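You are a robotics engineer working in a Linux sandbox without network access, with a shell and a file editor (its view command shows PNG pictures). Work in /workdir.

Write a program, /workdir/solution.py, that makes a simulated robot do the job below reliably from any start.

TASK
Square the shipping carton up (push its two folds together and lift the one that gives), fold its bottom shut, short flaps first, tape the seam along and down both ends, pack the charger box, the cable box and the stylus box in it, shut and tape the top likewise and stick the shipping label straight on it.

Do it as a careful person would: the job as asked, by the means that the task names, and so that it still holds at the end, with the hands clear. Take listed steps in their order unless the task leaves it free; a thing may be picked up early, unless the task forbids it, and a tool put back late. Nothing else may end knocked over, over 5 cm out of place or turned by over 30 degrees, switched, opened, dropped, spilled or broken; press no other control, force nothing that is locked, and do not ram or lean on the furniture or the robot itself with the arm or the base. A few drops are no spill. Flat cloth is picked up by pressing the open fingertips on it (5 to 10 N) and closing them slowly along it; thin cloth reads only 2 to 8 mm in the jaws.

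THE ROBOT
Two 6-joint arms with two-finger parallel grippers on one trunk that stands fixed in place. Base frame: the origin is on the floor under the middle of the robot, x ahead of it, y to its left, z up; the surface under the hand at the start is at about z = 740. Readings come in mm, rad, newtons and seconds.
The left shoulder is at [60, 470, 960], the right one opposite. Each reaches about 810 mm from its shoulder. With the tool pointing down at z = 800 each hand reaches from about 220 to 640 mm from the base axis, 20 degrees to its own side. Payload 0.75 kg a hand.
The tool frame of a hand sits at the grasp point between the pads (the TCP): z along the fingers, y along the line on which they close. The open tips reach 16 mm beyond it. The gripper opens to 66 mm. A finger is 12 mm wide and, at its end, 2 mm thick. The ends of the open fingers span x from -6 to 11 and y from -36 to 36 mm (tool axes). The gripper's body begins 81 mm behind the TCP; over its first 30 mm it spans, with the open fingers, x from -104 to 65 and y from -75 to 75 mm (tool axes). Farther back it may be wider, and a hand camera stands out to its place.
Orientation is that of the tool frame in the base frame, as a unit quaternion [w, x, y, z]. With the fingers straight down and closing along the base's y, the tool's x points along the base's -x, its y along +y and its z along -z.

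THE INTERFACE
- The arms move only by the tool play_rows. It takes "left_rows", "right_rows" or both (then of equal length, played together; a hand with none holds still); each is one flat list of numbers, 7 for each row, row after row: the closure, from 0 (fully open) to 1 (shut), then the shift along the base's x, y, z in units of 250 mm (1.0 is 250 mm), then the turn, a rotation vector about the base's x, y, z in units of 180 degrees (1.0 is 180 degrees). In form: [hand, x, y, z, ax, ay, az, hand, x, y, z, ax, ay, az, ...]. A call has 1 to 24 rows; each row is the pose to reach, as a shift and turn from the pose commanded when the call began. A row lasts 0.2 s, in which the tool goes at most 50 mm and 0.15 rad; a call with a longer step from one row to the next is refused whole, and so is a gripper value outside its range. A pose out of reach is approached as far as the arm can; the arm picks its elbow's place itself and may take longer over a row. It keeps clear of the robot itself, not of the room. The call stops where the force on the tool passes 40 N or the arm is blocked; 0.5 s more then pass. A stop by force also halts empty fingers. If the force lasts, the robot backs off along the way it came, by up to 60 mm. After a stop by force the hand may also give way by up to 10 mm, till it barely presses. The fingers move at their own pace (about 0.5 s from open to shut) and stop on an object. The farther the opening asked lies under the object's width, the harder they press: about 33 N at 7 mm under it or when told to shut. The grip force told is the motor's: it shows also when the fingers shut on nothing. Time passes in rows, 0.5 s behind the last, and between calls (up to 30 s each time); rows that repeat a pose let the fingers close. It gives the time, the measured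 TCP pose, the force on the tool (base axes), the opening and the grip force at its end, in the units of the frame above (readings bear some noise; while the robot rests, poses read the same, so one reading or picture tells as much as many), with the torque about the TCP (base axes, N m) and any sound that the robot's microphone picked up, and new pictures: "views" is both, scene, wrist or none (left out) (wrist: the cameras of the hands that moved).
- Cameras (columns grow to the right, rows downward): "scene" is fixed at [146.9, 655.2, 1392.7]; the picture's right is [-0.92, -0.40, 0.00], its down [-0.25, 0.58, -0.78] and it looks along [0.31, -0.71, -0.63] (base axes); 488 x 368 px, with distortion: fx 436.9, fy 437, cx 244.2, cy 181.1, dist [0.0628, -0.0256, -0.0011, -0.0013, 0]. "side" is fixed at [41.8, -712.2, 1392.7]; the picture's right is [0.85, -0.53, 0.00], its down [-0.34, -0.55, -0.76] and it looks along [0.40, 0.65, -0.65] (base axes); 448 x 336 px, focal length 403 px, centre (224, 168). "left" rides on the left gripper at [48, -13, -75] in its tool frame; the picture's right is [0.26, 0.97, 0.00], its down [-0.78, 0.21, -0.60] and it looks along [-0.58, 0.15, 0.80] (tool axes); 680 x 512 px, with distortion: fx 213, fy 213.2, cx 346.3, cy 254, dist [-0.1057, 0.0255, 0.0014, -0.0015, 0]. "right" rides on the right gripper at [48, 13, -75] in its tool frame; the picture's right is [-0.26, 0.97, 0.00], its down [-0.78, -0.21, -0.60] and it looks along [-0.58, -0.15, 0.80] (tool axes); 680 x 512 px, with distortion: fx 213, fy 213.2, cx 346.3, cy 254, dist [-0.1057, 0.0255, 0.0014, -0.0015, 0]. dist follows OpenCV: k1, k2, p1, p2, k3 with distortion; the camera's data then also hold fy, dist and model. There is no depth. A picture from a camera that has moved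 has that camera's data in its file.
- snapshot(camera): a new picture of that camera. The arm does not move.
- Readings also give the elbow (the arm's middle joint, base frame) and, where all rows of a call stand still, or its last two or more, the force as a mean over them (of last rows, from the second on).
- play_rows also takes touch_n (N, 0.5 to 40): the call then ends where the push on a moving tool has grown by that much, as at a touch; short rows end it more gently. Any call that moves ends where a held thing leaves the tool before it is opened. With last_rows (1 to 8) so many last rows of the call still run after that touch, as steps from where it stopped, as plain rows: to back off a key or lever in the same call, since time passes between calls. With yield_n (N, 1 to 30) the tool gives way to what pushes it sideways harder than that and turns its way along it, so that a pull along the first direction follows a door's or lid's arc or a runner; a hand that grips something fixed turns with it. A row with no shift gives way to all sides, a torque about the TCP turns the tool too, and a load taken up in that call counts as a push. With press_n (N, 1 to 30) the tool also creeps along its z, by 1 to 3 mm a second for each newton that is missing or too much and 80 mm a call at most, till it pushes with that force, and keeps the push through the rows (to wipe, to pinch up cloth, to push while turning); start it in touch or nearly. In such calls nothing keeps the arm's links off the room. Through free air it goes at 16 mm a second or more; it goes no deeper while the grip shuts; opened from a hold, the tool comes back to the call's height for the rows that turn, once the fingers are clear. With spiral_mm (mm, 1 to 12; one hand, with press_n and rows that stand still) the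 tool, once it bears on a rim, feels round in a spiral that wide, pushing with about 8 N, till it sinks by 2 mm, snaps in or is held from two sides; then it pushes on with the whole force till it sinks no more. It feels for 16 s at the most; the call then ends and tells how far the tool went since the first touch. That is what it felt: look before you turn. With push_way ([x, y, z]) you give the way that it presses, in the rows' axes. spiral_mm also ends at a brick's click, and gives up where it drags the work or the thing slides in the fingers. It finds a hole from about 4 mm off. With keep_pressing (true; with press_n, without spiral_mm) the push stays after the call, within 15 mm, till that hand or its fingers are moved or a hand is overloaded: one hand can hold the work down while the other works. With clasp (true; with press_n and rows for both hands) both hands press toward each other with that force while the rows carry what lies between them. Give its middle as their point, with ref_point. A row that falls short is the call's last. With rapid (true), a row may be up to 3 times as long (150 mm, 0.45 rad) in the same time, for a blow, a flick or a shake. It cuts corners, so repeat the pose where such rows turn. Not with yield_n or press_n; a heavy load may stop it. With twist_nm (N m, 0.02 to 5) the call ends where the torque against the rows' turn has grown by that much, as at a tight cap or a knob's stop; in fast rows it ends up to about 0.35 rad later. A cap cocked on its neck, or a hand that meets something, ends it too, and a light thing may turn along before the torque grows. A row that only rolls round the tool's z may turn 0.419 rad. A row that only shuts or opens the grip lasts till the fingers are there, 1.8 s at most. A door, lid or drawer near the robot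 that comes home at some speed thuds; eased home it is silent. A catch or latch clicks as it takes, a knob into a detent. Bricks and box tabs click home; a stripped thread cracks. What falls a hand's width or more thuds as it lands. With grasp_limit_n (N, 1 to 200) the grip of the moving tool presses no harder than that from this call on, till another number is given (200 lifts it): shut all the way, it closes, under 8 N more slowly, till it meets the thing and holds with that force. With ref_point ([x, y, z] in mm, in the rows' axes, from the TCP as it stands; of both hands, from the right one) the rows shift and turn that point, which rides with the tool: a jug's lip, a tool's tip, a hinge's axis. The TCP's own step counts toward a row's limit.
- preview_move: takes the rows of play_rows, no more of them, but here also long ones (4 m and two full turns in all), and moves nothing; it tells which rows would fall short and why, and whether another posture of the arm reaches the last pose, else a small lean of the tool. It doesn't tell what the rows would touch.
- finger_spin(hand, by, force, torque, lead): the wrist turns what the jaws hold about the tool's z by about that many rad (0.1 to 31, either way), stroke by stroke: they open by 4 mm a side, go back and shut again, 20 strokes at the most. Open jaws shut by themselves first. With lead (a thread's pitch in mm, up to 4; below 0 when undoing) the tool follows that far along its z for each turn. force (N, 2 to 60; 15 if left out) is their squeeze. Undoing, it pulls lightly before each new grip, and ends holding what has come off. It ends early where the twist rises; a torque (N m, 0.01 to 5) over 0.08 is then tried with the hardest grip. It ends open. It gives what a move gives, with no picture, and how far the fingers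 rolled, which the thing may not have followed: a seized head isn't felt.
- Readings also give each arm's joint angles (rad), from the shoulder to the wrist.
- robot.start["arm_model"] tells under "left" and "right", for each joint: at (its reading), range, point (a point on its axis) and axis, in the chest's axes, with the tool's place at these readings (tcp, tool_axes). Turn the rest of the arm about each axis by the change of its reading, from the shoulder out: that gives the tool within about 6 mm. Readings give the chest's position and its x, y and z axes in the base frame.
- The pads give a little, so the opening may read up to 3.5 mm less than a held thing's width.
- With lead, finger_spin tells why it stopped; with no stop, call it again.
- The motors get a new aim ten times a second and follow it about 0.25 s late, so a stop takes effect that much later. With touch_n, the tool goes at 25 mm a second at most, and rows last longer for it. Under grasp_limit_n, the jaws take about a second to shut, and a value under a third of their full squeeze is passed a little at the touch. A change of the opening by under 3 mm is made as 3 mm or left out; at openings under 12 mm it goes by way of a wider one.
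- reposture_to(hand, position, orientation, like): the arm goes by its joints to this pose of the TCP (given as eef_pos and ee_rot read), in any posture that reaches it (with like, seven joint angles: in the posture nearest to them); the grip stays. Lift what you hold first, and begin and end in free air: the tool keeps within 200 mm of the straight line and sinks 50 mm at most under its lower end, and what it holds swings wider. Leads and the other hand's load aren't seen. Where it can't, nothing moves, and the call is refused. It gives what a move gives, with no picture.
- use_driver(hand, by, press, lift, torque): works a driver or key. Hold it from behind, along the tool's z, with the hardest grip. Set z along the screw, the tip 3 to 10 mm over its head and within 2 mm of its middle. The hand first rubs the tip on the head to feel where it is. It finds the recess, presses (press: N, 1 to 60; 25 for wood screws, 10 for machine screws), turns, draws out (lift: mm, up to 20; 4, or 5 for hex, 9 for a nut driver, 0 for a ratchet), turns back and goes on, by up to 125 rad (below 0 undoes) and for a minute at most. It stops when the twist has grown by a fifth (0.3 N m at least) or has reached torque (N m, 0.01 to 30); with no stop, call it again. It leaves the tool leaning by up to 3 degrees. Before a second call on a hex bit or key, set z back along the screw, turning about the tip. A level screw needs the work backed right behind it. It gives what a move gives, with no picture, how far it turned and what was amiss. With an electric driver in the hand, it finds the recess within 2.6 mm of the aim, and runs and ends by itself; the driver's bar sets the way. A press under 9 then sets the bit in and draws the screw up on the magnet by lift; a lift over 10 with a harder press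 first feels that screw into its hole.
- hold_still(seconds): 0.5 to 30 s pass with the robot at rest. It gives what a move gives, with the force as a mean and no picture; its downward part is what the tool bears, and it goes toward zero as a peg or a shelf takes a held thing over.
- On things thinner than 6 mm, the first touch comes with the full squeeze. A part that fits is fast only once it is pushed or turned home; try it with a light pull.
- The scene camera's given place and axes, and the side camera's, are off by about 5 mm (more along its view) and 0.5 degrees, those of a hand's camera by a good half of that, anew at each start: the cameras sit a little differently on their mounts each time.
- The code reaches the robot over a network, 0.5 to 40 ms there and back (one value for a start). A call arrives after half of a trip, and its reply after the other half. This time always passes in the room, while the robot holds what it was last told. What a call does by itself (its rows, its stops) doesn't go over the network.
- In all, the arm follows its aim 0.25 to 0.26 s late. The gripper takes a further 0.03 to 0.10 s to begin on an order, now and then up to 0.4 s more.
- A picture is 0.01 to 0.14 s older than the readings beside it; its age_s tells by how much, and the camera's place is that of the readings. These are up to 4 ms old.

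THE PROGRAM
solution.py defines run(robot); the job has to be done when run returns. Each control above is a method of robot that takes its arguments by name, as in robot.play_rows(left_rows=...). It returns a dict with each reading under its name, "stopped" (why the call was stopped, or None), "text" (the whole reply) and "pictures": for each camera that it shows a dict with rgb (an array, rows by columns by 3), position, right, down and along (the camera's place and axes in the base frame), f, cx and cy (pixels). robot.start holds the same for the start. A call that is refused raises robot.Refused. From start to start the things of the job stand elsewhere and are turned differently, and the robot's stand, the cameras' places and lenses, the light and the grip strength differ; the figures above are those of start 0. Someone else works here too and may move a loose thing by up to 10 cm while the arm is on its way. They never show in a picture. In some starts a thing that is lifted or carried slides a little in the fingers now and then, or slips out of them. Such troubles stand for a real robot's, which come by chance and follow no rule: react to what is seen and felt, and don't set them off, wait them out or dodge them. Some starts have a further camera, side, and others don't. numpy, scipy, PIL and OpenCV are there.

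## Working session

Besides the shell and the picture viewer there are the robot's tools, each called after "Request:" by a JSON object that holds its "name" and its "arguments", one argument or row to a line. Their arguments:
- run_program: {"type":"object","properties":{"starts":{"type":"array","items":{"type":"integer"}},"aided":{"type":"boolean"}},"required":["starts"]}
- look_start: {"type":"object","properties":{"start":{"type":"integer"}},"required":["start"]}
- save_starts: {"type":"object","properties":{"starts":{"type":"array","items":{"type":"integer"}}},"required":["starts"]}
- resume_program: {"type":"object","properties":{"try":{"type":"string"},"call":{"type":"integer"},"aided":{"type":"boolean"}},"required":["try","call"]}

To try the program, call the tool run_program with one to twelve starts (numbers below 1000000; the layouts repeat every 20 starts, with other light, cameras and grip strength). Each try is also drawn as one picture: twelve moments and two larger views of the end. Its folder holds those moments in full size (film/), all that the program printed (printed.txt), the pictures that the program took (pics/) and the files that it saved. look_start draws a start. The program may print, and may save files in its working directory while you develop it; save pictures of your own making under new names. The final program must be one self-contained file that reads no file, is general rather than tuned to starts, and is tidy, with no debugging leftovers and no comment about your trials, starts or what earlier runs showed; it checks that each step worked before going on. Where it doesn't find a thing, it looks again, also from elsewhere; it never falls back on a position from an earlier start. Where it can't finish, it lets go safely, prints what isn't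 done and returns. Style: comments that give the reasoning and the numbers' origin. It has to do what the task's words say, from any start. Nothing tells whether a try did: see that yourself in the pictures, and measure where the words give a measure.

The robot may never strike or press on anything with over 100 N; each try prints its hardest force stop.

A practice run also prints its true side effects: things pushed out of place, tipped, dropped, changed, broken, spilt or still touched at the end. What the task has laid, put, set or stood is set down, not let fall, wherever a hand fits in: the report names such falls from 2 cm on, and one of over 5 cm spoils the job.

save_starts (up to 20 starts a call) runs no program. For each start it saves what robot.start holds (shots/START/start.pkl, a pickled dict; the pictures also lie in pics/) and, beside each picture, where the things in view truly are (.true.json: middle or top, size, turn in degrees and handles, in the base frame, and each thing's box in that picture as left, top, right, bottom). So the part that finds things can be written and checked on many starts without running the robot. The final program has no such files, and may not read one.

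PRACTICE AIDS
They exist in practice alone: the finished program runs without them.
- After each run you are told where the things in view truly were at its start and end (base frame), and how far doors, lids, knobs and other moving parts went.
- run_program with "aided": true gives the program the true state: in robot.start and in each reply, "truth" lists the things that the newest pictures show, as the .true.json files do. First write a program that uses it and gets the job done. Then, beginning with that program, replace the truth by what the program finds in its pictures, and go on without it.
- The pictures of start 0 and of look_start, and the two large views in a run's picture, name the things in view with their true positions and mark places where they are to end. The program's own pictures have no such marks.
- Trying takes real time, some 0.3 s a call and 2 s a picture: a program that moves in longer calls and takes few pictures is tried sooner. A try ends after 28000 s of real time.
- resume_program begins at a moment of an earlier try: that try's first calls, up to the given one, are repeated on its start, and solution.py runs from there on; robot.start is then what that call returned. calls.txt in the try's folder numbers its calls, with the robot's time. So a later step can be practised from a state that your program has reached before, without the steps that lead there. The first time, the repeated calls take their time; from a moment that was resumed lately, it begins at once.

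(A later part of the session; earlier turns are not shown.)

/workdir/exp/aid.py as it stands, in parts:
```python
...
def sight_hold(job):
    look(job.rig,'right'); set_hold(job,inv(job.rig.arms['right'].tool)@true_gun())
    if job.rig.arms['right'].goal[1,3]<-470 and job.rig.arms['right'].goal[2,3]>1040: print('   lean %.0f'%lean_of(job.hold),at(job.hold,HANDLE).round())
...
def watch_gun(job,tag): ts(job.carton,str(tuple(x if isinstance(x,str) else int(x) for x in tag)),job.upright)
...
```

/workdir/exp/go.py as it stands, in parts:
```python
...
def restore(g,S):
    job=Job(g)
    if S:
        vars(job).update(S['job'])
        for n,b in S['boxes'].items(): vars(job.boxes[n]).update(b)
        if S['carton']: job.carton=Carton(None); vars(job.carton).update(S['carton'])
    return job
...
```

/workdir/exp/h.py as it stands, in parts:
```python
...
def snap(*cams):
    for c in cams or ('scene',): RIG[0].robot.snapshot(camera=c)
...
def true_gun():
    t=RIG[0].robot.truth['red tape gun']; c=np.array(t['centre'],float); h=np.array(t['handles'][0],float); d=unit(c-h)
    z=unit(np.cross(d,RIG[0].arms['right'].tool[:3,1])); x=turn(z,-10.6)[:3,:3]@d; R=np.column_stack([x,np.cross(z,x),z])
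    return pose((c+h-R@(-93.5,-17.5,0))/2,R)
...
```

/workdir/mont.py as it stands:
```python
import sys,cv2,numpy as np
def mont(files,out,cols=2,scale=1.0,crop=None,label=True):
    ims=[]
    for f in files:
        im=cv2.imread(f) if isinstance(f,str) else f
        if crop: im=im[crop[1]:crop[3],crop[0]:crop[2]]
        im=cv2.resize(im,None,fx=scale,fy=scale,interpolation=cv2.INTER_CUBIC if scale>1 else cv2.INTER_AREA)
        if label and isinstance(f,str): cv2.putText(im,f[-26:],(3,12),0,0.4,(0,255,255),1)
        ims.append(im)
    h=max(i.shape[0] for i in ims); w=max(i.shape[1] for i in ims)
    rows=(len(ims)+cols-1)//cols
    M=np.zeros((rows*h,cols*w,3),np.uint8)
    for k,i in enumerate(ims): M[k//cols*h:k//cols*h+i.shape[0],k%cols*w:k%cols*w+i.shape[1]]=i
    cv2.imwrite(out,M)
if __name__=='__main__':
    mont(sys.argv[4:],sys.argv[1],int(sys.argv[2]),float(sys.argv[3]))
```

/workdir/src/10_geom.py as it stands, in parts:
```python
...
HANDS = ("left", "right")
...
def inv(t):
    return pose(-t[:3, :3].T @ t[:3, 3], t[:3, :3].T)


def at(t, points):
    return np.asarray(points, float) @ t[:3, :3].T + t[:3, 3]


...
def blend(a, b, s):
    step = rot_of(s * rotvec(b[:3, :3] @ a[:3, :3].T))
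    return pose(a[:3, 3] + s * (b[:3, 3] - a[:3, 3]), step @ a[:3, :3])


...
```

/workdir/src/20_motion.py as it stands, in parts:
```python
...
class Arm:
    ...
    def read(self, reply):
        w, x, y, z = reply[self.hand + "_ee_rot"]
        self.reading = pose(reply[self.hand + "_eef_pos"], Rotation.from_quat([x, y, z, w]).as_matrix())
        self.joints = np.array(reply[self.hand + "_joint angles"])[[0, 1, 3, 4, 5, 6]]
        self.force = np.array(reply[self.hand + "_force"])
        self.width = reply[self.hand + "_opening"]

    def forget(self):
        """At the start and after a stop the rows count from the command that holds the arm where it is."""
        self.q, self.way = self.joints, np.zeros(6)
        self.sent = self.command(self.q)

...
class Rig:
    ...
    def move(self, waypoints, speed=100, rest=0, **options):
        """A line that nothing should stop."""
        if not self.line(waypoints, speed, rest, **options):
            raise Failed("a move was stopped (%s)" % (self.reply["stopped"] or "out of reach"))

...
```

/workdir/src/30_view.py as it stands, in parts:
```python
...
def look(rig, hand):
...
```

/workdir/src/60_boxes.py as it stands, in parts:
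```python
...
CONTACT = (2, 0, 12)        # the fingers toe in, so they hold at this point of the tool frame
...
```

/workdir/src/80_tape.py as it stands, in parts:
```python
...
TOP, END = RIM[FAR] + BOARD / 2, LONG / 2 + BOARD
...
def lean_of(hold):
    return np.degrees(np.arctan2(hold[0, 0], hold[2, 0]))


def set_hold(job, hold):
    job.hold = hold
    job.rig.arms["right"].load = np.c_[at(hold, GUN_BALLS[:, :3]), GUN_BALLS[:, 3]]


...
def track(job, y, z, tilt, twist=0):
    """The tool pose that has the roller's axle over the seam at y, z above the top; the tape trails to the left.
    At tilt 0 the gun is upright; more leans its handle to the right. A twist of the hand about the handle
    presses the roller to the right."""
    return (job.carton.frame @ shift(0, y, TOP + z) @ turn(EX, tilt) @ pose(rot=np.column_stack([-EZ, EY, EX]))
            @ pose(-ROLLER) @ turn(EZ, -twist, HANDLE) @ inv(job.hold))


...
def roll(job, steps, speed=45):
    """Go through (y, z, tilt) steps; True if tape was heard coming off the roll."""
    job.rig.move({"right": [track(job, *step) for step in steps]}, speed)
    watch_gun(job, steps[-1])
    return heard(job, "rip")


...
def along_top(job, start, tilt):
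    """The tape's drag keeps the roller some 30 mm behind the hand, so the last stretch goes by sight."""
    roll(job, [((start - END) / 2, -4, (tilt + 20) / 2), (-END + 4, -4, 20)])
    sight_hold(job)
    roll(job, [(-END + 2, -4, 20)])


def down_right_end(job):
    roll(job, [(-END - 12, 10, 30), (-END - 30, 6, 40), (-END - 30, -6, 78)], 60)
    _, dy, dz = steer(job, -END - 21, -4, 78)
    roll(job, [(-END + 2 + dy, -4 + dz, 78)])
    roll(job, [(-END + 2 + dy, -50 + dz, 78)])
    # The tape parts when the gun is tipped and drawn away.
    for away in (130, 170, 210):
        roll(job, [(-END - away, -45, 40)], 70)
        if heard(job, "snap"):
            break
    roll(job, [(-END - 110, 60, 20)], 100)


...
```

Request:
{"name": "resume_program", "arguments": {
  "try": "058_start13",
  "call": 221,
  "aided": true
}}

```text
start 13: the program ran to its end; ended at 487 s after 66 calls; force stops 0; side effects: ship carton back bottom is still touched; ship carton front bottom is still touched; ship gun is still touched; picture: runs/063_start13/film.png
truly, at the start (base frame, mm): shipping carton middle [425.0, -175.0, 742.0], turned -90.0 degrees; charger box middle [427.0, 10.0, 758.0], turned 13.0 degrees; shipping carton inside top [380.0, -175.0, 818.0], turned -90.0 degrees; cable box middle [434.0, 150.0, 752.0], turned 140.0 degrees; stylus box middle [329.0, 128.0, 751.0], turned 106.0 degrees; shipping label middle [535.0, 95.0, 815.0], turned -90.0 degrees; shipping carton left bottom flap middle [340.0, -140.0, 748.0], turned to 0.0 degrees (shut 90.0, open 0.0); shipping carton front bottom flap middle [336.0, -175.0, 742.0], turned to 0.0 degrees (shut 90.0, open 0.0); shipping carton left wall middle [425.0, -140.0, 748.0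], turned to 2.0 degrees (shut 90.0, open 0.0); shipping carton back bottom flap middle [336.0, -325.0, 751.0], turned to 0.0 degrees (shut 90.0, open 0.0); shipping carton back wall middle [425.0, -325.0, 751.0], turned to 178.0 degrees (shut 90.0, open 0.0); shipping carton right bottom flap middle [340.0, -360.0, 744.0], turned to -0.0 degrees (shut 90.0, open 0.0); shipping carton left top flap middle [510.0, -140.0, 748.0], turned to 0.0 degrees (shut 90.0, open 0.0); shipping carton front top flap middle [514.0, -175.0, 742.0], turned to 0.0 degrees (shut 90.0, open 0.0); shipping carton right wall middle [425.0, -360.0, 744.0], turned to 2.0 degrees (shut 90.0, open 0.0); shipping carton back top flap middle [514.0, -325.0, 751.0], turned to 0.0 degrees (shut 90.0, open 0.0)
truly, at the end (base frame, mm): shipping carton middle [272.0, -230.0, 866.0], turned -80.0 degrees; charger box middle [378.0, 238.0, 758.0], turned 44.0 degrees; shipping carton inside top [348.0, -217.0, 911.0], turned -80.0 degrees; cable box middle [434.0, 150.0, 752.0], turned 140.0 degrees; stylus box middle [280.0, 201.0, 751.0], turned 90.0 degrees; shipping label middle [535.0, 95.0, 815.0], turned -90.0 degrees; shipping carton left bottom flap middle [336.0, -143.0, 912.0], turned to 91.6 degrees (shut 90.0, open 0.0); shipping carton left wall middle [329.0, -105.0, 866.0], turned to 91.0 degrees (shut 90.0, open 0.0); shipping carton back bottom flap middle [385.0, -208.0, 917.0], turned to 90.4 degrees (shut 90.0, open 0.0); shipping carton front bottom flap middle [310.0, -224.0, 917.0], turned to 90.4 degrees (shut 90.0, open 0.0); red tape gun middle [392.0, -483.0, 983.0], turned 100.0 degrees; shipping carton back wall middle [423.0, -202.0, 866.0], turned to 89.0 degrees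 (shut 90.0, open 0.0); shipping carton right bottom flap middle [359.0, -288.0, 911.0], turned to 92.7 degrees (shut 90.0, open 0.0); shipping carton left top flap middle [329.0, -105.0, 782.0], turned to 0.0 degrees (shut 90.0, open 0.0); shipping carton back top flap middle [423.0, -202.0, 778.0], turned to 0.7 degrees (shut 90.0, open 0.0); shipping carton front top flap middle [272.0, -230.0, 778.0], turned to 0.6 degrees (shut 90.0, open 0.0)
truly, parts that move: shipping carton left bottom flap turns from 90 (shut) to 0 (open) degrees: 0 at the start, 0 to 91.6 on the way, 91.6 at the end; shipping carton front bottom flap turns from 90 (shut) to 0 (open) degrees: 0 at the start, 0 to 90.5 on the way, 90.4 at the end; shipping carton left wall turns from 90 (shut) to 0 (open) degrees: 2 at the start, 2 to 91 on the way, 91 at the end; shipping carton back bottom flap turns from 90 (shut) to 0 (open) degrees: 0 at the start, 0 to 90.4 on the way, 90.4 at the end; shipping carton back wall turns from 90 (shut) to 0 (open) degrees: 178 at the start, 89 to 178 on the way, 89 at the end; shipping carton right bottom flap turns from 90 (shut) to 0 (open) degrees: -0 at the start, -0 to 92.7 on the way, 92.7 at the end; shipping carton left top flap turns from 90 (shut) to 0 (open) degrees: 0 at the start, 0 to 0 on the way, 0 at the end; shipping carton front top flap turns from 90 (shut) to 0 (open) degrees: 0 at the start, 0 to 0.6 on the way, 0.6 at the end
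```

```bash
cd /workdir && ./o
```

```text
runs/063_start13
   approach right 0 of 1 gap 131 [-0.4  0.2  2.  -0.   1.  -0.6]
   lean 4 [ 3. -0. 14.]
   lean 29 [ 4. -1. 14.]
   lean 30 [ 4. -0. 14.]
   lean 49 [ 5. -1. 14.]
#21 sight l e[-1  1  4] F[ 2 -1  0] r e[ 0  0 -7] F[ -8   1 -12] C [ 348 -216  866] [ 0  0 10] skew 1 [[52, 88, 52, 93], [1, 0, 0, 0]] mf1
   approach left 2 of 4 gap 144 [ 1.1  0.7  0.9  0.3  0.8 -0.5]
#27 (0, 45, 25) roller [ 2. -2. 34.] phi 24 lean 0 play -0 e [ 2.  0. -5.] C [ 348. -216.] 10 
#29 ('steer', 0, 30, 25) roller [ 1. -4. 18.] phi 23 lean -0 play -1 e [ 2.  1. -6.] C [ 348. -216.] 10 
#31 ('steer', 0, 30, 25) roller [-6. -6. 26.] phi 23 lean -1 play -1 e [ 2.  1. -8.] C [ 348. -216.] 10 
#33 ('steer', 0, 30, 25) roller [-5. -3. 30.] phi 24 lean -1 play -1 e [ 1.  1. -7.] C [ 348. -216.] 10 
#35 ('steer', 0, 30, 25) roller [ 1. -7. 29.] phi 23 lean -0 play -2 e [ 2.  0. -5.] C [ 348. -216.] 10 
saved at 256
#36 (0, -4, 25) roller [ 4.  7. 11.] phi 27 lean 1 play -1 e [-0. -1. 13.] C [ 348. -216.] 10 rip
#37 (-109, -4, 20) roller [  6. -83.  12.] phi 26 lean 2 play 2 e [-1.  3.  9.] C [ 348. -216.] 10 rip, rip
#39 (-111, -4, 20) roller [  5. -91.  11.] phi 24 lean 1 play 3 e [-0.  4. 10.] C [ 348. -216.] 10 
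saved at 260
#40 (-125, 10, 30) roller [  -0. -139.    0.] phi 27 lean -1 play -0 e [ 2. -1. -5.] C [ 347. -216.] 10 rip
      w 21.6 lean 48 [-81. -17.   1.] [-6.  2. -9.] [-0.2 -0.6  2.1  0.7  1.  -0.4]
#43 (-143, 6, 40) roller [  -2. -156.   -6.] phi 36 lean -1 play -1 e [ 0. -0. -5.] C [ 347. -216.] 10 
      w 21.6 lean 48 [-81. -17.   1.] [2. 1. 0.] [-0.5 -0.4  2.1  1.   1.2 -0.7]
#46 (-143, 4, 45) roller [  -2. -154.   -9.] phi 42 lean -1 play -0 e [ 0. -0. -6.] C [ 347. -216.] 10 
      w 21.6 lean 48 [-81. -17.   1.] [2. 1. 1.] [-0.6 -0.3  2.1  1.1  1.3 -0.8]
#49 (-143, 2, 50) roller [  -3. -154.  -11.] phi 47 lean -1 play -0 e [-1. -1. -5.] C [ 347. -216.] 10 
      w 21.6 lean 48 [-81. -16.   1.] [ 3. -0.  1.] [-0.7 -0.3  2.1  1.1  1.4 -0.8]
#52 (-143, 0, 56) roller [  -1. -153.  -14.] phi 53 lean -0 play -1 e [-1.  0. -5.] C [ 347. -216.] 10 
      w 21.6 lean 48 [-81. -17.   2.] [ 2. -1.  1.] [-0.7 -0.2  2.1  1.2  1.4 -0.9]
#55 (-143, 0, 61) roller [  -2. -151.  -15.] phi 58 lean -1 play -0 e [-1.  1. -4.] C [ 348. -216.] 10 
      w 21.6 lean 48 [-81. -17.   1.] [ 2. -1.  0.] [-0.8 -0.1  2.1  1.2  1.5 -0.9]
#58 (-143, -2, 67) roller [  -4. -148.  -17.] phi 64 lean -1 play -0 e [-2.  2. -5.] C [ 348. -216.] 10 
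      w 21.6 lean 48 [-81. -17.   1.] [-4.  5. -3.] [-0.8  0.   2.1  1.3  1.5 -1. ]
#61 (-143, -4, 72) roller [  -1. -148.  -20.] phi 69 lean -0 play -1 e [-1.  1. -4.] C [ 348. -216.] 10 
      w 21.6 lean 48 [-81. -17.   1.] [-7.  9. -4.] [-0.8  0.1  2.1  1.3  1.5 -1. ]
#64 (-143, -6, 78) roller [  -2. -147.  -21.] phi 74 lean -1 play -1 e [-1.  1. -3.] C [ 348. -216.] 10 
      w 21.6 lean 48 [-81. -17.   1.] [-6.  8. -2.] [-0.9  0.2  2.1  1.3  1.6 -1. ]
```

```bash
cd /workdir && cat > exp/x1.py <<'E'
def main(g,S):
    job=restore(g,S); snap(); rig=g; a=g.arms['right']
    W=[track(job,*s) for s in [(-END - 12, 10, 30), (-END - 30, 6, 40), (-END - 30, -6, 78)]]
    def rep(tag):
        watch_gun(job,(tag,)); H=inv(a.tool)@true_gun(); print('      w',a.width,'lean %.0f'%lean_of(H),at(inv(H),CONTACT).round(),a.force.round(),a.joints); look(g,'right'); snap()
    g.move({'right':W[:2]+[blend(W[1],W[2],.45)]},60); rep('.45')
    for s in(.6,.75,1): g.move({'right':blend(W[1],W[2],s)},60); rep(str(s))
    for k in range(3):
        g.move({'right':W[1]},60); rep('back'); g.move({'right':W[2]},60); rep('forth')
E
MORE=exp/x1.py ./go 7 runs/063_start13/state_260.pkl
```

```text
(no output)
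```

Request:
{"name": "resume_program", "arguments": {
  "try": "063_start13",
  "call": 260,
  "aided": true
}}

```text
start 13: the program ran to its end; ended at 505 s after 31 calls; force stops 0; side effects: ship carton back bottom is still touched; ship carton front bottom is still touched; ship gun is still touched; picture: runs/064_start13/film.png
truly, at the start (base frame, mm): shipping carton middle [425.0, -175.0, 742.0], turned -90.0 degrees; charger box middle [427.0, 10.0, 758.0], turned 13.0 degrees; shipping carton inside top [380.0, -175.0, 818.0], turned -90.0 degrees; cable box middle [434.0, 150.0, 752.0], turned 140.0 degrees; stylus box middle [329.0, 128.0, 751.0], turned 106.0 degrees; shipping label middle [535.0, 95.0, 815.0], turned -90.0 degrees; shipping carton left bottom flap middle [340.0, -140.0, 748.0], turned to 0.0 degrees (shut 90.0, open 0.0); shipping carton front bottom flap middle [336.0, -175.0, 742.0], turned to 0.0 degrees (shut 90.0, open 0.0); shipping carton left wall middle [425.0, -140.0, 748.0], turned to 2.0 degrees (shut 90.0, open 0.0); shipping carton back bottom flap middle [336.0, -325.0, 751.0], turned to 0.0 degrees (shut 90.0, open 0.0); shipping carton back wall middle [425.0, -325.0, 751.0], turned to 178.0 degrees (shut 90.0, open 0.0); shipping carton right bottom flap middle [340.0, -360.0, 744.0], turned to -0.0 degrees (shut 90.0, open 0.0); shipping carton left top flap middle [510.0, -140.0, 748.0], turned to 0.0 degrees (shut 90.0, open 0.0); shipping carton front top flap middle [514.0, -175.0, 742.0], turned to 0.0 degrees (shut 90.0, open 0.0); shipping carton right wall middle [425.0, -360.0, 744.0], turned to 2.0 degrees (shut 90.0, open 0.0); shipping carton back top flap middle [514.0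, -325.0, 751.0], turned to 0.0 degrees (shut 90.0, open 0.0)
truly, at the end (base frame, mm): shipping carton middle [272.0, -230.0, 866.0], turned -80.0 degrees; charger box middle [378.0, 238.0, 758.0], turned 44.0 degrees; shipping carton inside top [348.0, -217.0, 911.0], turned -80.0 degrees; cable box middle [434.0, 150.0, 752.0], turned 140.0 degrees; stylus box middle [280.0, 201.0, 751.0], turned 90.0 degrees; shipping label middle [535.0, 95.0, 815.0], turned -90.0 degrees; shipping carton left bottom flap middle [336.0, -143.0, 912.0], turned to 91.5 degrees (shut 90.0, open 0.0); shipping carton left wall middle [329.0, -105.0, 866.0], turned to 91.0 degrees (shut 90.0, open 0.0); shipping carton back bottom flap middle [386.0, -208.0, 917.0], turned to 90.4 degrees (shut 90.0, open 0.0); shipping carton front bottom flap middle [310.0, -223.0, 917.0], turned to 90.4 degrees (shut 90.0, open 0.0); red tape gun middle [391.0, -487.0, 983.0], turned 101.0 degrees; shipping carton back wall middle [423.0, -201.0, 866.0], turned to 89.0 degrees (shut 90.0, open 0.0); shipping carton right bottom flap middle [360.0, -288.0, 911.0], turned to 92.7 degrees (shut 90.0, open 0.0); shipping carton left top flap middle [329.0, -105.0, 782.0], turned to 0.0 degrees (shut 90.0, open 0.0); shipping carton back top flap middle [423.0, -202.0, 778.0], turned to 1.0 degrees (shut 90.0, open 0.0); shipping carton front top flap middle [273.0, -230.0, 778.0], turned to 0.3 degrees (shut 90.0, open 0.0)
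truly, parts that move: shipping carton left bottom flap turns from 90 (shut) to 0 (open) degrees: 0 at the start, 0 to 91.5 on the way, 91.5 at the end; shipping carton front bottom flap turns from 90 (shut) to 0 (open) degrees: 0 at the start, 0 to 90.5 on the way, 90.4 at the end; shipping carton left wall turns from 90 (shut) to 0 (open) degrees: 2 at the start, 2 to 91 on the way, 91 at the end; shipping carton back bottom flap turns from 90 (shut) to 0 (open) degrees: 0 at the start, 0 to 90.4 on the way, 90.4 at the end; shipping carton back wall turns from 90 (shut) to 0 (open) degrees: 178 at the start, 89 to 178 on the way, 89 at the end; shipping carton right bottom flap turns from 90 (shut) to 0 (open) degrees: -0 at the start, -0 to 92.7 on the way, 92.7 at the end; shipping carton left top flap turns from 90 (shut) to 0 (open) degrees: 0 at the start, 0 to 0 on the way, 0 at the end; shipping carton front top flap turns from 90 (shut) to 0 (open) degrees: 0 at the start, 0 to 0.3 on the way, 0.3 at the end
```

```bash
cd /workdir && ./o
```

```text
runs/064_start13
#2 ('.45',) roller [  -4. -144.  -16.] phi 55 lean -1 play 0 e [-0.  0. -5.] C [ 348. -215.] 10 
      w 21.6 lean 48 [-77. -17.   2.] [2. 0. 0.] [-0.7 -0.2  2.2  1.2  1.4 -0.9]
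#5 ('0.6',) roller [  -6. -144.  -21.] phi 60 lean -1 play -0 e [-1.  1. -5.] C [ 348. -215.] 10 
      w 21.6 lean 48 [-76. -17.   2.] [-0.  3. -1.] [-0.8 -0.1  2.2  1.2  1.4 -0.9]
#8 ('0.75',) roller [  -3. -145.  -21.] phi 65 lean -1 play -0 e [-1.  1. -5.] C [ 348. -216.] 10 
      w 21.6 lean 48 [-76. -17.   1.] [-7.  9. -4.] [-0.8  0.   2.2  1.3  1.5 -1. ]
#11 ('1',) roller [  -3. -150.  -19.] phi 75 lean -1 play -0 e [-1.  2. -4.] C [ 348. -216.] 10 
      w 21.6 lean 48 [-76. -17.   2.] [-6. 10. -2.] [-0.9  0.2  2.1  1.3  1.6 -1. ]
#14 ('back',) roller [  -3. -158.   -3.] phi 37 lean -1 play -0 e [ 0. -1. -7.] C [ 348. -216.] 10 
      w 21.6 lean 48 [-76. -17.   2.] [  0.  -1. -11.] [-0.5 -0.4  2.1  1.   1.2 -0.7]
#17 ('forth',) roller [  -6. -151.  -22.] phi 75 lean -1 play -0 e [-2.  2. -4.] C [ 348. -216.] 10 
      w 21.6 lean 48 [-76. -17.   1.] [-6.  9. -2.] [-0.9  0.2  2.1  1.3  1.6 -1. ]
#20 ('back',) roller [  -3. -161.   -4.] phi 36 lean -1 play -1 e [ 0. -1. -6.] C [ 348. -216.] 10 
      w 21.6 lean 48 [-76. -17.   2.] [ -1.  -2. -11.] [-0.5 -0.4  2.1  1.   1.2 -0.7]
#23 ('forth',) roller [  -5. -151.  -21.] phi 75 lean -1 play -1 e [-1.  1. -4.] C [ 348. -216.] 10 
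      w 21.6 lean 49 [-76. -17.   1.] [-5.  9. -2.] [-0.9  0.2  2.1  1.3  1.6 -1. ]
#26 ('back',) roller [  -3. -158.   -2.] phi 37 lean -1 play -0 e [ 0. -1. -6.] C [ 348. -216.] 10 
      w 21.6 lean 48 [-76. -17.   2.] [ -1.  -2. -12.] [-0.5 -0.4  2.1  1.   1.2 -0.7]
#29 ('forth',) roller [  -6. -151.  -22.] phi 75 lean -1 play -0 e [-2.  2. -4.] C [ 348. -216.] 10 
      w 21.6 lean 49 [-76. -17.   1.] [-7.  9. -3.] [-0.9  0.2  2.1  1.3  1.6 -1. ]
```

```bash
cd /workdir && cat > exp/x1.py <<'E'
def main(g,S):
    job=restore(g,S); snap(); rig=g; a=g.arms['right']
    for h in HANDS: g.arms[h].forget()
    a.opening=0; look(g,'right'); set_hold(job,inv(a.tool)@true_gun())
    def rep(tag):
        watch_gun(job,(tag,)); H=inv(a.tool)@true_gun(); print('      w',a.width,'lean %.0f'%lean_of(H),at(inv(H),CONTACT).round(),a.force.round(),a.joints); look(g,'right'); snap()
    W=[track(job,*s) for s in [(-END - 12, 10, 30), (-END - 30, 6, 40), (-END - 30, -6, 78)]]
    g.move({'right':W[:2]+[blend(W[1],W[2],.45)]},60); rep('.45')
    for s in(.55,.65,.75,.85,1): g.move({'right':blend(W[1],W[2],s)},60); rep(str(s))
    for k in range(2):
        g.move({'right':W[1]},60); rep('back'); g.move({'right':W[2]},60); rep('forth')
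E
tail -4 runs/062_start13/calls.txt; MORE=exp/x1.py ./go 7 runs/063_start13/state_260.pkl
```

```text
256 473.6 s play_rows
257 473.7 s snapshot
258 474.5 s play_rows
259 479.4 s play_rows
```

Request:
{"name": "resume_program", "arguments": {
  "try": "062_start13",
  "call": 258,
  "aided": true
}}

```text
start 13: the program ran to its end; ended at 498 s after 32 calls; force stops 0; side effects: ship carton back bottom is still touched; ship carton front bottom is still touched; ship gun is still touched; picture: runs/065_start13/film.png
truly, at the start (base frame, mm): shipping carton middle [425.0, -175.0, 742.0], turned -90.0 degrees; charger box middle [427.0, 10.0, 758.0], turned 13.0 degrees; shipping carton inside top [380.0, -175.0, 818.0], turned -90.0 degrees; cable box middle [434.0, 150.0, 752.0], turned 140.0 degrees; stylus box middle [329.0, 128.0, 751.0], turned 106.0 degrees; shipping label middle [535.0, 95.0, 815.0], turned -90.0 degrees; shipping carton left bottom flap middle [340.0, -140.0, 748.0], turned to 0.0 degrees (shut 90.0, open 0.0); shipping carton front bottom flap middle [336.0, -175.0, 742.0], turned to 0.0 degrees (shut 90.0, open 0.0); shipping carton left wall middle [425.0, -140.0, 748.0], turned to 2.0 degrees (shut 90.0, open 0.0); shipping carton back bottom flap middle [336.0, -325.0, 751.0], turned to 0.0 degrees (shut 90.0, open 0.0); shipping carton back wall middle [425.0, -325.0, 751.0], turned to 178.0 degrees (shut 90.0, open 0.0); shipping carton right bottom flap middle [340.0, -360.0, 744.0], turned to -0.0 degrees (shut 90.0, open 0.0); shipping carton left top flap middle [510.0, -140.0, 748.0], turned to 0.0 degrees (shut 90.0, open 0.0); shipping carton front top flap middle [514.0, -175.0, 742.0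], turned to 0.0 degrees (shut 90.0, open 0.0); shipping carton right wall middle [425.0, -360.0, 744.0], turned to 2.0 degrees (shut 90.0, open 0.0); shipping carton back top flap middle [514.0, -325.0, 751.0], turned to 0.0 degrees (shut 90.0, open 0.0)
truly, at the end (base frame, mm): shipping carton middle [271.0, -230.0, 866.0], turned -80.0 degrees; charger box middle [378.0, 238.0, 758.0], turned 44.0 degrees; shipping carton inside top [347.0, -217.0, 911.0], turned -80.0 degrees; cable box middle [434.0, 150.0, 752.0], turned 140.0 degrees; stylus box middle [280.0, 201.0, 751.0], turned 90.0 degrees; shipping label middle [535.0, 95.0, 815.0], turned -90.0 degrees; shipping carton left bottom flap middle [335.0, -143.0, 912.0], turned to 92.1 degrees (shut 90.0, open 0.0); shipping carton left wall middle [328.0, -106.0, 866.0], turned to 91.0 degrees (shut 90.0, open 0.0); shipping carton back bottom flap middle [385.0, -208.0, 917.0], turned to 90.4 degrees (shut 90.0, open 0.0); shipping carton front bottom flap middle [309.0, -224.0, 917.0], turned to 90.5 degrees (shut 90.0, open 0.0); red tape gun middle [390.0, -487.0, 967.0], turned 100.0 degrees; shipping carton back wall middle [422.0, -202.0, 866.0], turned to 89.0 degrees (shut 90.0, open 0.0); shipping carton right bottom flap middle [358.0, -289.0, 911.0], turned to 93.6 degrees (shut 90.0, open 0.0); shipping carton left top flap middle [328.0, -106.0, 782.0], turned to 0.0 degrees (shut 90.0, open 0.0); shipping carton back top flap middle [422.0, -202.0, 778.0], turned to 0.1 degrees (shut 90.0, open 0.0); shipping carton front top flap middle [272.0, -230.0, 778.0], turned to 1.1 degrees (shut 90.0, open 0.0)
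truly, parts that move: shipping carton left bottom flap turns from 90 (shut) to 0 (open) degrees: 0 at the start, 0 to 92.2 on the way, 92.1 at the end; shipping carton front bottom flap turns from 90 (shut) to 0 (open) degrees: 0 at the start, 0 to 90.5 on the way, 90.5 at the end; shipping carton left wall turns from 90 (shut) to 0 (open) degrees: 2 at the start, 2 to 91 on the way, 91 at the end; shipping carton back bottom flap turns from 90 (shut) to 0 (open) degrees: 0 at the start, 0 to 90.4 on the way, 90.4 at the end; shipping carton back wall turns from 90 (shut) to 0 (open) degrees: 178 at the start, 89 to 178 on the way, 89 at the end; shipping carton right bottom flap turns from 90 (shut) to 0 (open) degrees: -0 at the start, -0 to 93.6 on the way, 93.6 at the end; shipping carton left top flap turns from 90 (shut) to 0 (open) degrees: 0 at the start, 0 to 0 on the way, 0 at the end; shipping carton front top flap turns from 90 (shut) to 0 (open) degrees: 0 at the start, 0 to 1.1 on the way, 1.1 at the end
```

```bash
cd /workdir && ./o
```

```text
runs/065_start13
#3 ('.45',) roller [  -3. -152.  -38.] phi 52 lean -0 play 0 e [ -2.  -1. -16.] C [ 347. -216.] 10 
      w 21.6 lean 49 [-76. -17.   2.] [ 2. -1.  2.] [-0.7 -0.2  2.2  1.2  1.3 -1. ]
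#6 ('0.55',) roller [  -3. -151.  -42.] phi 55 lean -1 play -0 e [ -3.   0. -18.] C [ 347. -216.] 10 
      w 21.6 lean 49 [-75. -17.   2.] [ 0.  2. -1.] [-0.8 -0.1  2.2  1.3  1.4 -1. ]
#9 ('0.65',) roller [  -4. -149.  -43.] phi 59 lean -0 play -0 e [ -4.   1. -18.] C [ 347. -216.] 10 
      w 21.6 lean 49 [-75. -17.   2.] [-7.  9. -4.] [-0.8 -0.   2.2  1.3  1.4 -1.1]
#12 ('0.75',) roller [  -2. -150.  -43.] phi 63 lean -0 play -1 e [ -2.   0. -17.] C [ 347. -216.] 10 
      w 21.6 lean 49 [-75. -17.   2.] [-6.  9. -4.] [-0.8  0.1  2.2  1.3  1.5 -1.1]
#15 ('0.85',) roller [  -3. -150.  -42.] phi 67 lean -1 play 0 e [ -3.   0. -17.] C [ 347. -216.] 10 
      w 21.6 lean 49 [-75. -17.   2.] [-7.  9. -3.] [-0.8  0.1  2.2  1.3  1.5 -1.1]
#18 ('1',) roller [  -1. -156.  -43.] phi 72 lean -0 play -1 e [ -2.   0. -16.] C [ 347. -216.] 10 
      w 21.6 lean 49 [-75. -17.   2.] [-7.  9. -3.] [-0.9  0.3  2.2  1.3  1.6 -1.1]
#21 ('back',) roller [  -1. -168.  -22.] phi 34 lean -0 play -1 e [ -2.  -2. -19.] C [ 347. -216.] 10 
      w 21.6 lean 49 [-76. -17.   2.] [ -1.  -2. -11.] [-0.5 -0.4  2.2  1.   1.2 -0.8]
#24 ('forth',) roller [  -2. -156.  -43.] phi 72 lean -0 play -0 e [ -2.   0. -15.] C [ 347. -216.] 10 
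      w 21.6 lean 49 [-75. -16.   2.] [-6.  9. -2.] [-0.9  0.2  2.2  1.3  1.6 -1.1]
#27 ('back',) roller [  -3. -166.  -21.] phi 35 lean -1 play -0 e [ -2.  -2. -19.] C [ 347. -216.] 10 
      w 21.6 lean 49 [-76. -17.   2.] [  0.  -2. -12.] [-0.5 -0.4  2.2  1.   1.2 -0.8]
#30 ('forth',) roller [  -2. -156.  -44.] phi 72 lean -0 play -1 e [ -3.   1. -15.] C [ 347. -216.] 10 
      w 21.6 lean 49 [-75. -17.   2.] [-6.  8. -2.] [-0.9  0.2  2.2  1.3  1.6 -1.1]
```

```bash
cd /workdir; python3 - <<'E'
s=open('src/80_tape.py').read()
s=s.replace('''    roll(job, [((start - END) / 2, -4, (tilt + 20) / 2), (-END + 4, -4, 20)])
    sight_hold(job)
    roll(job, [(-END + 2, -4, 20)])
''','''    roll(job, np.linspace((start, -4, tilt), (-END + 4, -4, 10), 4)[1:])
    sight_hold(job)
    roll(job, [(-END - 2, -4, 10)])
''').replace('''    roll(job, [(-END - 12, 10, 30), (-END - 30, 6, 40), (-END - 30, -6, 78)], 60)
''','''    roll(job, [(-END - 10, 18, 15), *np.linspace((-END - 24, 14, 25), (-END - 26, 4, 78), 7)], 80)
''')
open('src/80_tape.py','w').write(s)
E
./go 7 runs/058_start13/state_221.pkl
```

```text
(no output)
```

Request:
{"name": "resume_program", "arguments": {
  "try": "058_start13",
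  "call": 221,
  "aided": true
}}

```text
start 13: the program ran to its end; ended at 627 s after 118 calls; force stops 1, the hardest at 40 N; side effects: none; picture: runs/066_start13/film.png
truly, at the start (base frame, mm): shipping carton middle [425.0, -175.0, 742.0], turned -90.0 degrees; charger box middle [427.0, 10.0, 758.0], turned 13.0 degrees; shipping carton inside top [380.0, -175.0, 818.0], turned -90.0 degrees; cable box middle [434.0, 150.0, 752.0], turned 140.0 degrees; stylus box middle [329.0, 128.0, 751.0], turned 106.0 degrees; shipping label middle [535.0, 95.0, 815.0], turned -90.0 degrees; shipping carton left bottom flap middle [340.0, -140.0, 748.0], turned to 0.0 degrees (shut 90.0, open 0.0); shipping carton front bottom flap middle [336.0, -175.0, 742.0], turned to 0.0 degrees (shut 90.0, open 0.0); shipping carton left wall middle [425.0, -140.0, 748.0], turned to 2.0 degrees (shut 90.0, open 0.0); shipping carton back bottom flap middle [336.0, -325.0, 751.0], turned to 0.0 degrees (shut 90.0, open 0.0); shipping carton back wall middle [425.0, -325.0, 751.0], turned to 178.0 degrees (shut 90.0, open 0.0); shipping carton right bottom flap middle [340.0, -360.0, 744.0], turned to -0.0 degrees (shut 90.0, open 0.0); shipping carton left top flap middle [510.0, -140.0, 748.0], turned to 0.0 degrees (shut 90.0, open 0.0); shipping carton front top flap middle [514.0, -175.0, 742.0], turned to 0.0 degrees (shut 90.0, open 0.0); shipping carton right wall middle [425.0, -360.0, 744.0], turned to 2.0 degrees (shut 90.0, open 0.0); shipping carton back top flap middle [514.0, -325.0, 751.0], turned to 0.0 degrees (shut 90.0, open 0.0)
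truly, at the end (base frame, mm): shipping carton middle [311.0, -232.0, 866.0], turned -72.0 degrees; charger box middle [378.0, 238.0, 758.0], turned 44.0 degrees; shipping carton inside top [384.0, -209.0, 911.0], turned -72.0 degrees; cable box middle [434.0, 150.0, 752.0], turned 140.0 degrees; stylus box middle [280.0, 201.0, 751.0], turned 90.0 degrees; shipping label middle [535.0, 95.0, 815.0], turned -90.0 degrees; shipping carton left bottom flap middle [362.0, -137.0, 912.0], turned to 91.2 degrees (shut 90.0, open 0.0); shipping carton left wall middle [350.0, -101.0, 866.0], turned to 91.0 degrees (shut 90.0, open 0.0); shipping carton right bottom flap middle [405.0, -278.0, 912.0], turned to 92.3 degrees (shut 90.0, open 0.0); shipping carton right wall middle [418.0, -314.0, 866.0], turned to 91.0 degrees (shut 90.0, open 0.0); shipping carton front bottom flap middle [347.0, -221.0, 917.0], turned to 90.4 degrees (shut 90.0, open 0.0); shipping carton back bottom flap middle [420.0, -194.0, 917.0], turned to 90.3 degrees (shut 90.0, open 0.0); shipping carton left top flap middle [350.0, -101.0, 782.0], turned to -0.0 degrees (shut 90.0, open 0.0); shipping carton right top flap middle [418.0, -314.0, 782.0], turned to 0.0 degrees (shut 90.0, open 0.0); shipping carton back wall middle [457.0, -183.0, 866.0], turned to 89.0 degrees (shut 90.0, open 0.0); shipping carton front top flap middle [312.0, -232.0, 778.0], turned to 1.3 degrees (shut 90.0, open 0.0)
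truly, parts that move: shipping carton left bottom flap turns from 90 (shut) to 0 (open) degrees: 0 at the start, 0 to 91.7 on the way, 91.2 at the end; shipping carton front bottom flap turns from 90 (shut) to 0 (open) degrees: 0 at the start, 0 to 90.5 on the way, 90.4 at the end; shipping carton left wall turns from 90 (shut) to 0 (open) degrees: 2 at the start, 2 to 91 on the way, 91 at the end; shipping carton back bottom flap turns from 90 (shut) to 0 (open) degrees: 0 at the start, 0 to 90.4 on the way, 90.3 at the end; shipping carton back wall turns from 90 (shut) to 0 (open) degrees: 178 at the start, 89 to 178 on the way, 89 at the end; shipping carton right bottom flap turns from 90 (shut) to 0 (open) degrees: -0 at the start, -0 to 92.8 on the way, 92.3 at the end; shipping carton left top flap turns from 90 (shut) to 0 (open) degrees: 0 at the start, 0 to 0 on the way, -0 at the end; shipping carton front top flap turns from 90 (shut) to 0 (open) degrees: 0 at the start, -1.1 to 1.3 on the way, 1.3 at the end
EXC
```

```bash
cd /workdir && ./o
```

```text
runs/066_start13
== 5 taping the bottom
   approach right 0 of 1 gap 131 [-0.4  0.2  2.  -0.   1.  -0.6]
   lean 8 [ 3. -1. 14.]
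   lean 20 [ 4. -0. 14.]
   lean 27 [ 5. -0. 15.]
   lean 64 [ 6. -1. 13.]
   lean 63 [ 6. -1. 13.]
   lean 63 [ 7. -1. 13.]
   lean 36 [ 6. -1. 15.]
#27 sight l e[-1  1  4] F[2 0 1] r e[ 0  1 -4] F[9 0 2] C [ 348 -216  866] [ 0  0 10] skew 1 [[52, 88, 52, 93], [1, 0, 0, 0]] mf1
   approach left 2 of 4 gap 144 [ 1.1  0.7  0.9  0.3  0.8 -0.5]
#31 (0, 45, 25) roller [-1. -3. 39.] phi 24 lean -1 play -0 e [ 3. -0. -6.] C [ 348. -216.] 10 
#33 ('steer', 0, 30, 25) roller [-2. -1. 24.] phi 24 lean -1 play -1 e [ 2.  2. -5.] C [ 348. -216.] 10 
#35 ('steer', 0, 30, 25) roller [-4. -2. 29.] phi 25 lean -1 play -0 e [ 2.  1. -7.] C [ 348. -216.] 10 
#37 ('steer', 0, 30, 25) roller [-3. -4. 30.] phi 24 lean -1 play -0 e [ 1. -0. -5.] C [ 348. -216.] 10 
#39 ('steer', 0, 30, 25) roller [-5. -4. 27.] phi 24 lean -1 play -0 e [ 2.  1. -7.] C [ 348. -216.] 10 
#40 (0, -4, 25) roller [ 7. 10. 12.] phi 27 lean 2 play 0 e [-1.  1. 13.] C [ 348. -216.] 10 rip
#41 (-109, -4, 10) roller [  7. -88.  11.] phi 14 lean 2 play 2 e [-3.  3. 14.] C [ 348. -216.] 10 rip, rip
#43 (-115, -4, 10) roller [   6. -104.   12.] phi 12 lean 2 play 2 e [-2.  1. 15.] C [ 348. -216.] 10 
#45 (-139, 4, 78) roller [  -4. -141.   -8.] phi 76 lean -1 play 0 e [-1.  2. -4.] C [ 348. -216.] 10 
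#47 ('steer', -134, -4, 78) roller [  -3. -137.  -18.] phi 75 lean -1 play -0 e [-1.  1. -4.] C [ 348. -216.] 10 
#49 ('steer', -134, -4, 78) roller [  -2. -135.   -7.] phi 77 lean -1 play -1 e [-1.  2. -4.] C [ 348. -216.] 10 
#50 (-112, 0, 78) roller [   1. -125.  -17.] phi 78 lean 0 play -2 e [ 0. -5. -3.] C [ 347. -212.] 10 rip
#51 (-112, -46, 78) roller [   2. -125.  -58.] phi 75 lean -1 play -2 e [-0. -2. -2.] C [ 345. -209.] 9 rip
#52 (-243, -45, 40) roller [   2. -256.  -54.] phi 38 lean -1 play -2 e [-1.  0. -6.] C [ 345. -209.] 9 snap
#53 (-223, 60, 20) roller [   3. -239.   53.] phi 18 lean -1 play -2 e [ 1. -1. -6.] C [ 345. -209.] 9 
#55 sight l e[-2 -1 -1] F[ 0  0 -7] r e[ 1  0 -5] F[  1  -1 -11] C [ 345 -209  866] [0 0 9] skew 1 [[90, 92, 90, 93], [1, 0, 0, 0]] mf1
saved at 277
#57 (153, 35, 0) roller [ -5. 146.  29.] phi -3 lean -1 play -2 e [-0.  2. -7.] C [ 345. -209.] 9 
#59 ('steer', 145, -48, 0) roller [ -6. 138. -56.] phi -3 lean -2 play -2 e [ 1.  2. -9.] C [ 345. -209.] 9 
#61 ('steer', 145, -48, 0) roller [ -1. 142. -47.] phi -1 lean -0 play -3 e [ 1.  1. -9.] C [ 345. -209.] 9 
   approach left 1 of 16 gap 23 [ 1.5  0.7  1.1 -1.   0.9 -0.3]
#69 (120, -39, 0, 6) roller [ -8. 126. -46.] phi -1 lean -1 play 1 e [-3.  6. -7.] C [ 348. -214.] 9 
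#70 (120, -39, 0, 9) roller [-12. 127. -45.] phi -1 lean -1 play 4 e [-5.  6. -5.] C [ 348. -214.] 9 rip
#71 (120, 4, 0, 11) roller [ -8. 125.  -1.] phi -2 lean 0 play 5 e [-5.  6. -5.] C [ 348. -214.] 9 rip
#72 (104, 23, 0, 9) roller [-2. 89. 19.] phi -6 lean 0 play 1 e [ 0.  4. -7.] C [ 348. -214.] 9 
#73 (104, -4, 0, 6) roller [-1. 91. 11.] phi -4 lean 1 play -1 e [-0. -4. 15.] C [ 348. -214.] 9 rip
#74 sight l e[ 4 -4 31] F[-2 -1 17] r e[ 0 -4 15] F[ 4 15 18] C [ 348 -214  866] [0 0 9] skew 1 [[90, 92, 90, 93], [1, 0, -1, 0]] mf1
#76 (-109, -4, 10) roller [  2. -82.  11.] phi 16 lean 1 play 1 e [-2.  4. 15.] C [ 348. -214.] 9 rip, rip
#78 (-115, -4, 10) roller [   7. -102.   12.] phi 12 lean 2 play 1 e [-3.  3. 15.] C [ 348. -214.] 9 rip
#80 (-139, 4, 78) roller [  -2. -141.   -5.] phi 76 lean -1 play 0 e [-0.  1. -3.] C [ 348. -214.] 9 
#82 ('steer', -134, -4, 78) roller [  -4. -138.  -16.] phi 76 lean -1 play -0 e [-0.  1. -4.] C [ 348. -214.] 9 
#84 ('steer', -134, -4, 78) roller [  -2. -135.   -7.] phi 77 lean -0 play -0 e [-0.  1. -4.] C [ 348. -214.] 9 
#85 (-112, 0, 78) roller [   3. -125.  -19.] phi 73 lean 1 play -4 e [ 0. -6. -2.] C [ 348. -214.] 9 rip
#86 (-112, -46, 78) roller [   6. -125.  -67.] phi 73 lean 2 play -4 e [ 0. -5. -2.] C [ 348. -214.] 9 rip
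#87 (-243, -45, 40) roller [  -3. -258.  -58.] phi 36 lean -0 play -4 e [-1.  0. -5.] C [ 348. -214.] 9 snap
#88 (-223, 60, 20) roller [  -2. -239.   53.] phi 16 lean -0 play -4 e [ 0. -1. -5.] C [ 348. -214.] 9 
   approach left 3 of 4 gap 134 [0.9 0.1 2.  1.2 0.4 1.6]
   cpu 3 saved at 325
== 6 turning it over
   approach right 7 of 8 gap 13 [-0.3  0.5  2.1  1.   1.4  0.5]
   approach left 0 of 6 gap 38 [ 1.   0.6  1.9 -0.8 -0.7  0.4]
#115 flip l[343 -88 884] e[ 12  11 -16] F[  6   9 -10] w0 r[ 371 -345  893] e[  6 -14   0] F[  6 -20  -6] w66 C [ 270 -226  871] y-84 t90 wall 91,91 b:91,92,90,90 t:0,0,0?,0
#116 flip l[360 -86 902] e[17 11 -5] F[-2 20 -5] w0 r[ 385 -340  898] e[  5 -12   1] F[-10 -16   7] w66 C [ 290 -213  876] y-91 t90 wall 91,91 b:91,92,90,90 t:0,0,-1,0?
#117 flip l[353 -90 924] e[10  6  2] F[ 3  7 -3] w0 r[ 394 -340  913] e[  6 -15  -4] F[  1 -18  -9] w66 C [ 302 -229  880] y-78 t80 wall 91,91 b:91,92,90,90 t:0,0,-1?,1
  #118 STOP stopped in row 10 (left hand): the force on the tool passed its limit at 40 N (the readings are from after the stop); the commanded pose is now the measured one
Traceback (most recent call last):
  File "solution.py", line 1661, in run
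    try: main(g,S)
         ~~~~^^^^^
  File "solution.py", line 1718, in main
    t=time.process_time(); print('==',k,STEPS[k][0]); STEPS[k][1](job); print('   cpu %.0f'%(time.process_time()-t),end=' '); checkpoint(job,k+1)
                                                      ~~~~~~~~~~~^^^^^
  File "solution.py", line 1262, in turn_over
    rig.move({hand: run[a:b] for hand, run in squeezed.items()}, 120); watch(job,'flip')
    ~~~~~~~~^^^^^^^^^^^^^^^^^^^^^^^^^^^^^^^^^^^^^^^^^^^^^^^^^^^^^^^^^
  File "solution.py", line 456, in move
    raise Failed("a move was stopped (%s)" % (self.reply["stopped"] or "out of reach"))
<run_path>.Failed: a move was stopped (stopped in row 10 (left hand): the force on the tool passed its limit at 40 N (the readings are from after the stop); the commanded pose is now the measured one)
```

```bash
cd /workdir; ls runs/066_start13/pics/*.png | tail -3; python3 mont.py v/a.png 2 1 $(ls runs/066_start13/pics/*.png | tail -2)
```

```text
runs/066_start13/pics/355_right.png
runs/066_start13/pics/374_left.png
runs/066_start13/pics/375_scene.png
```

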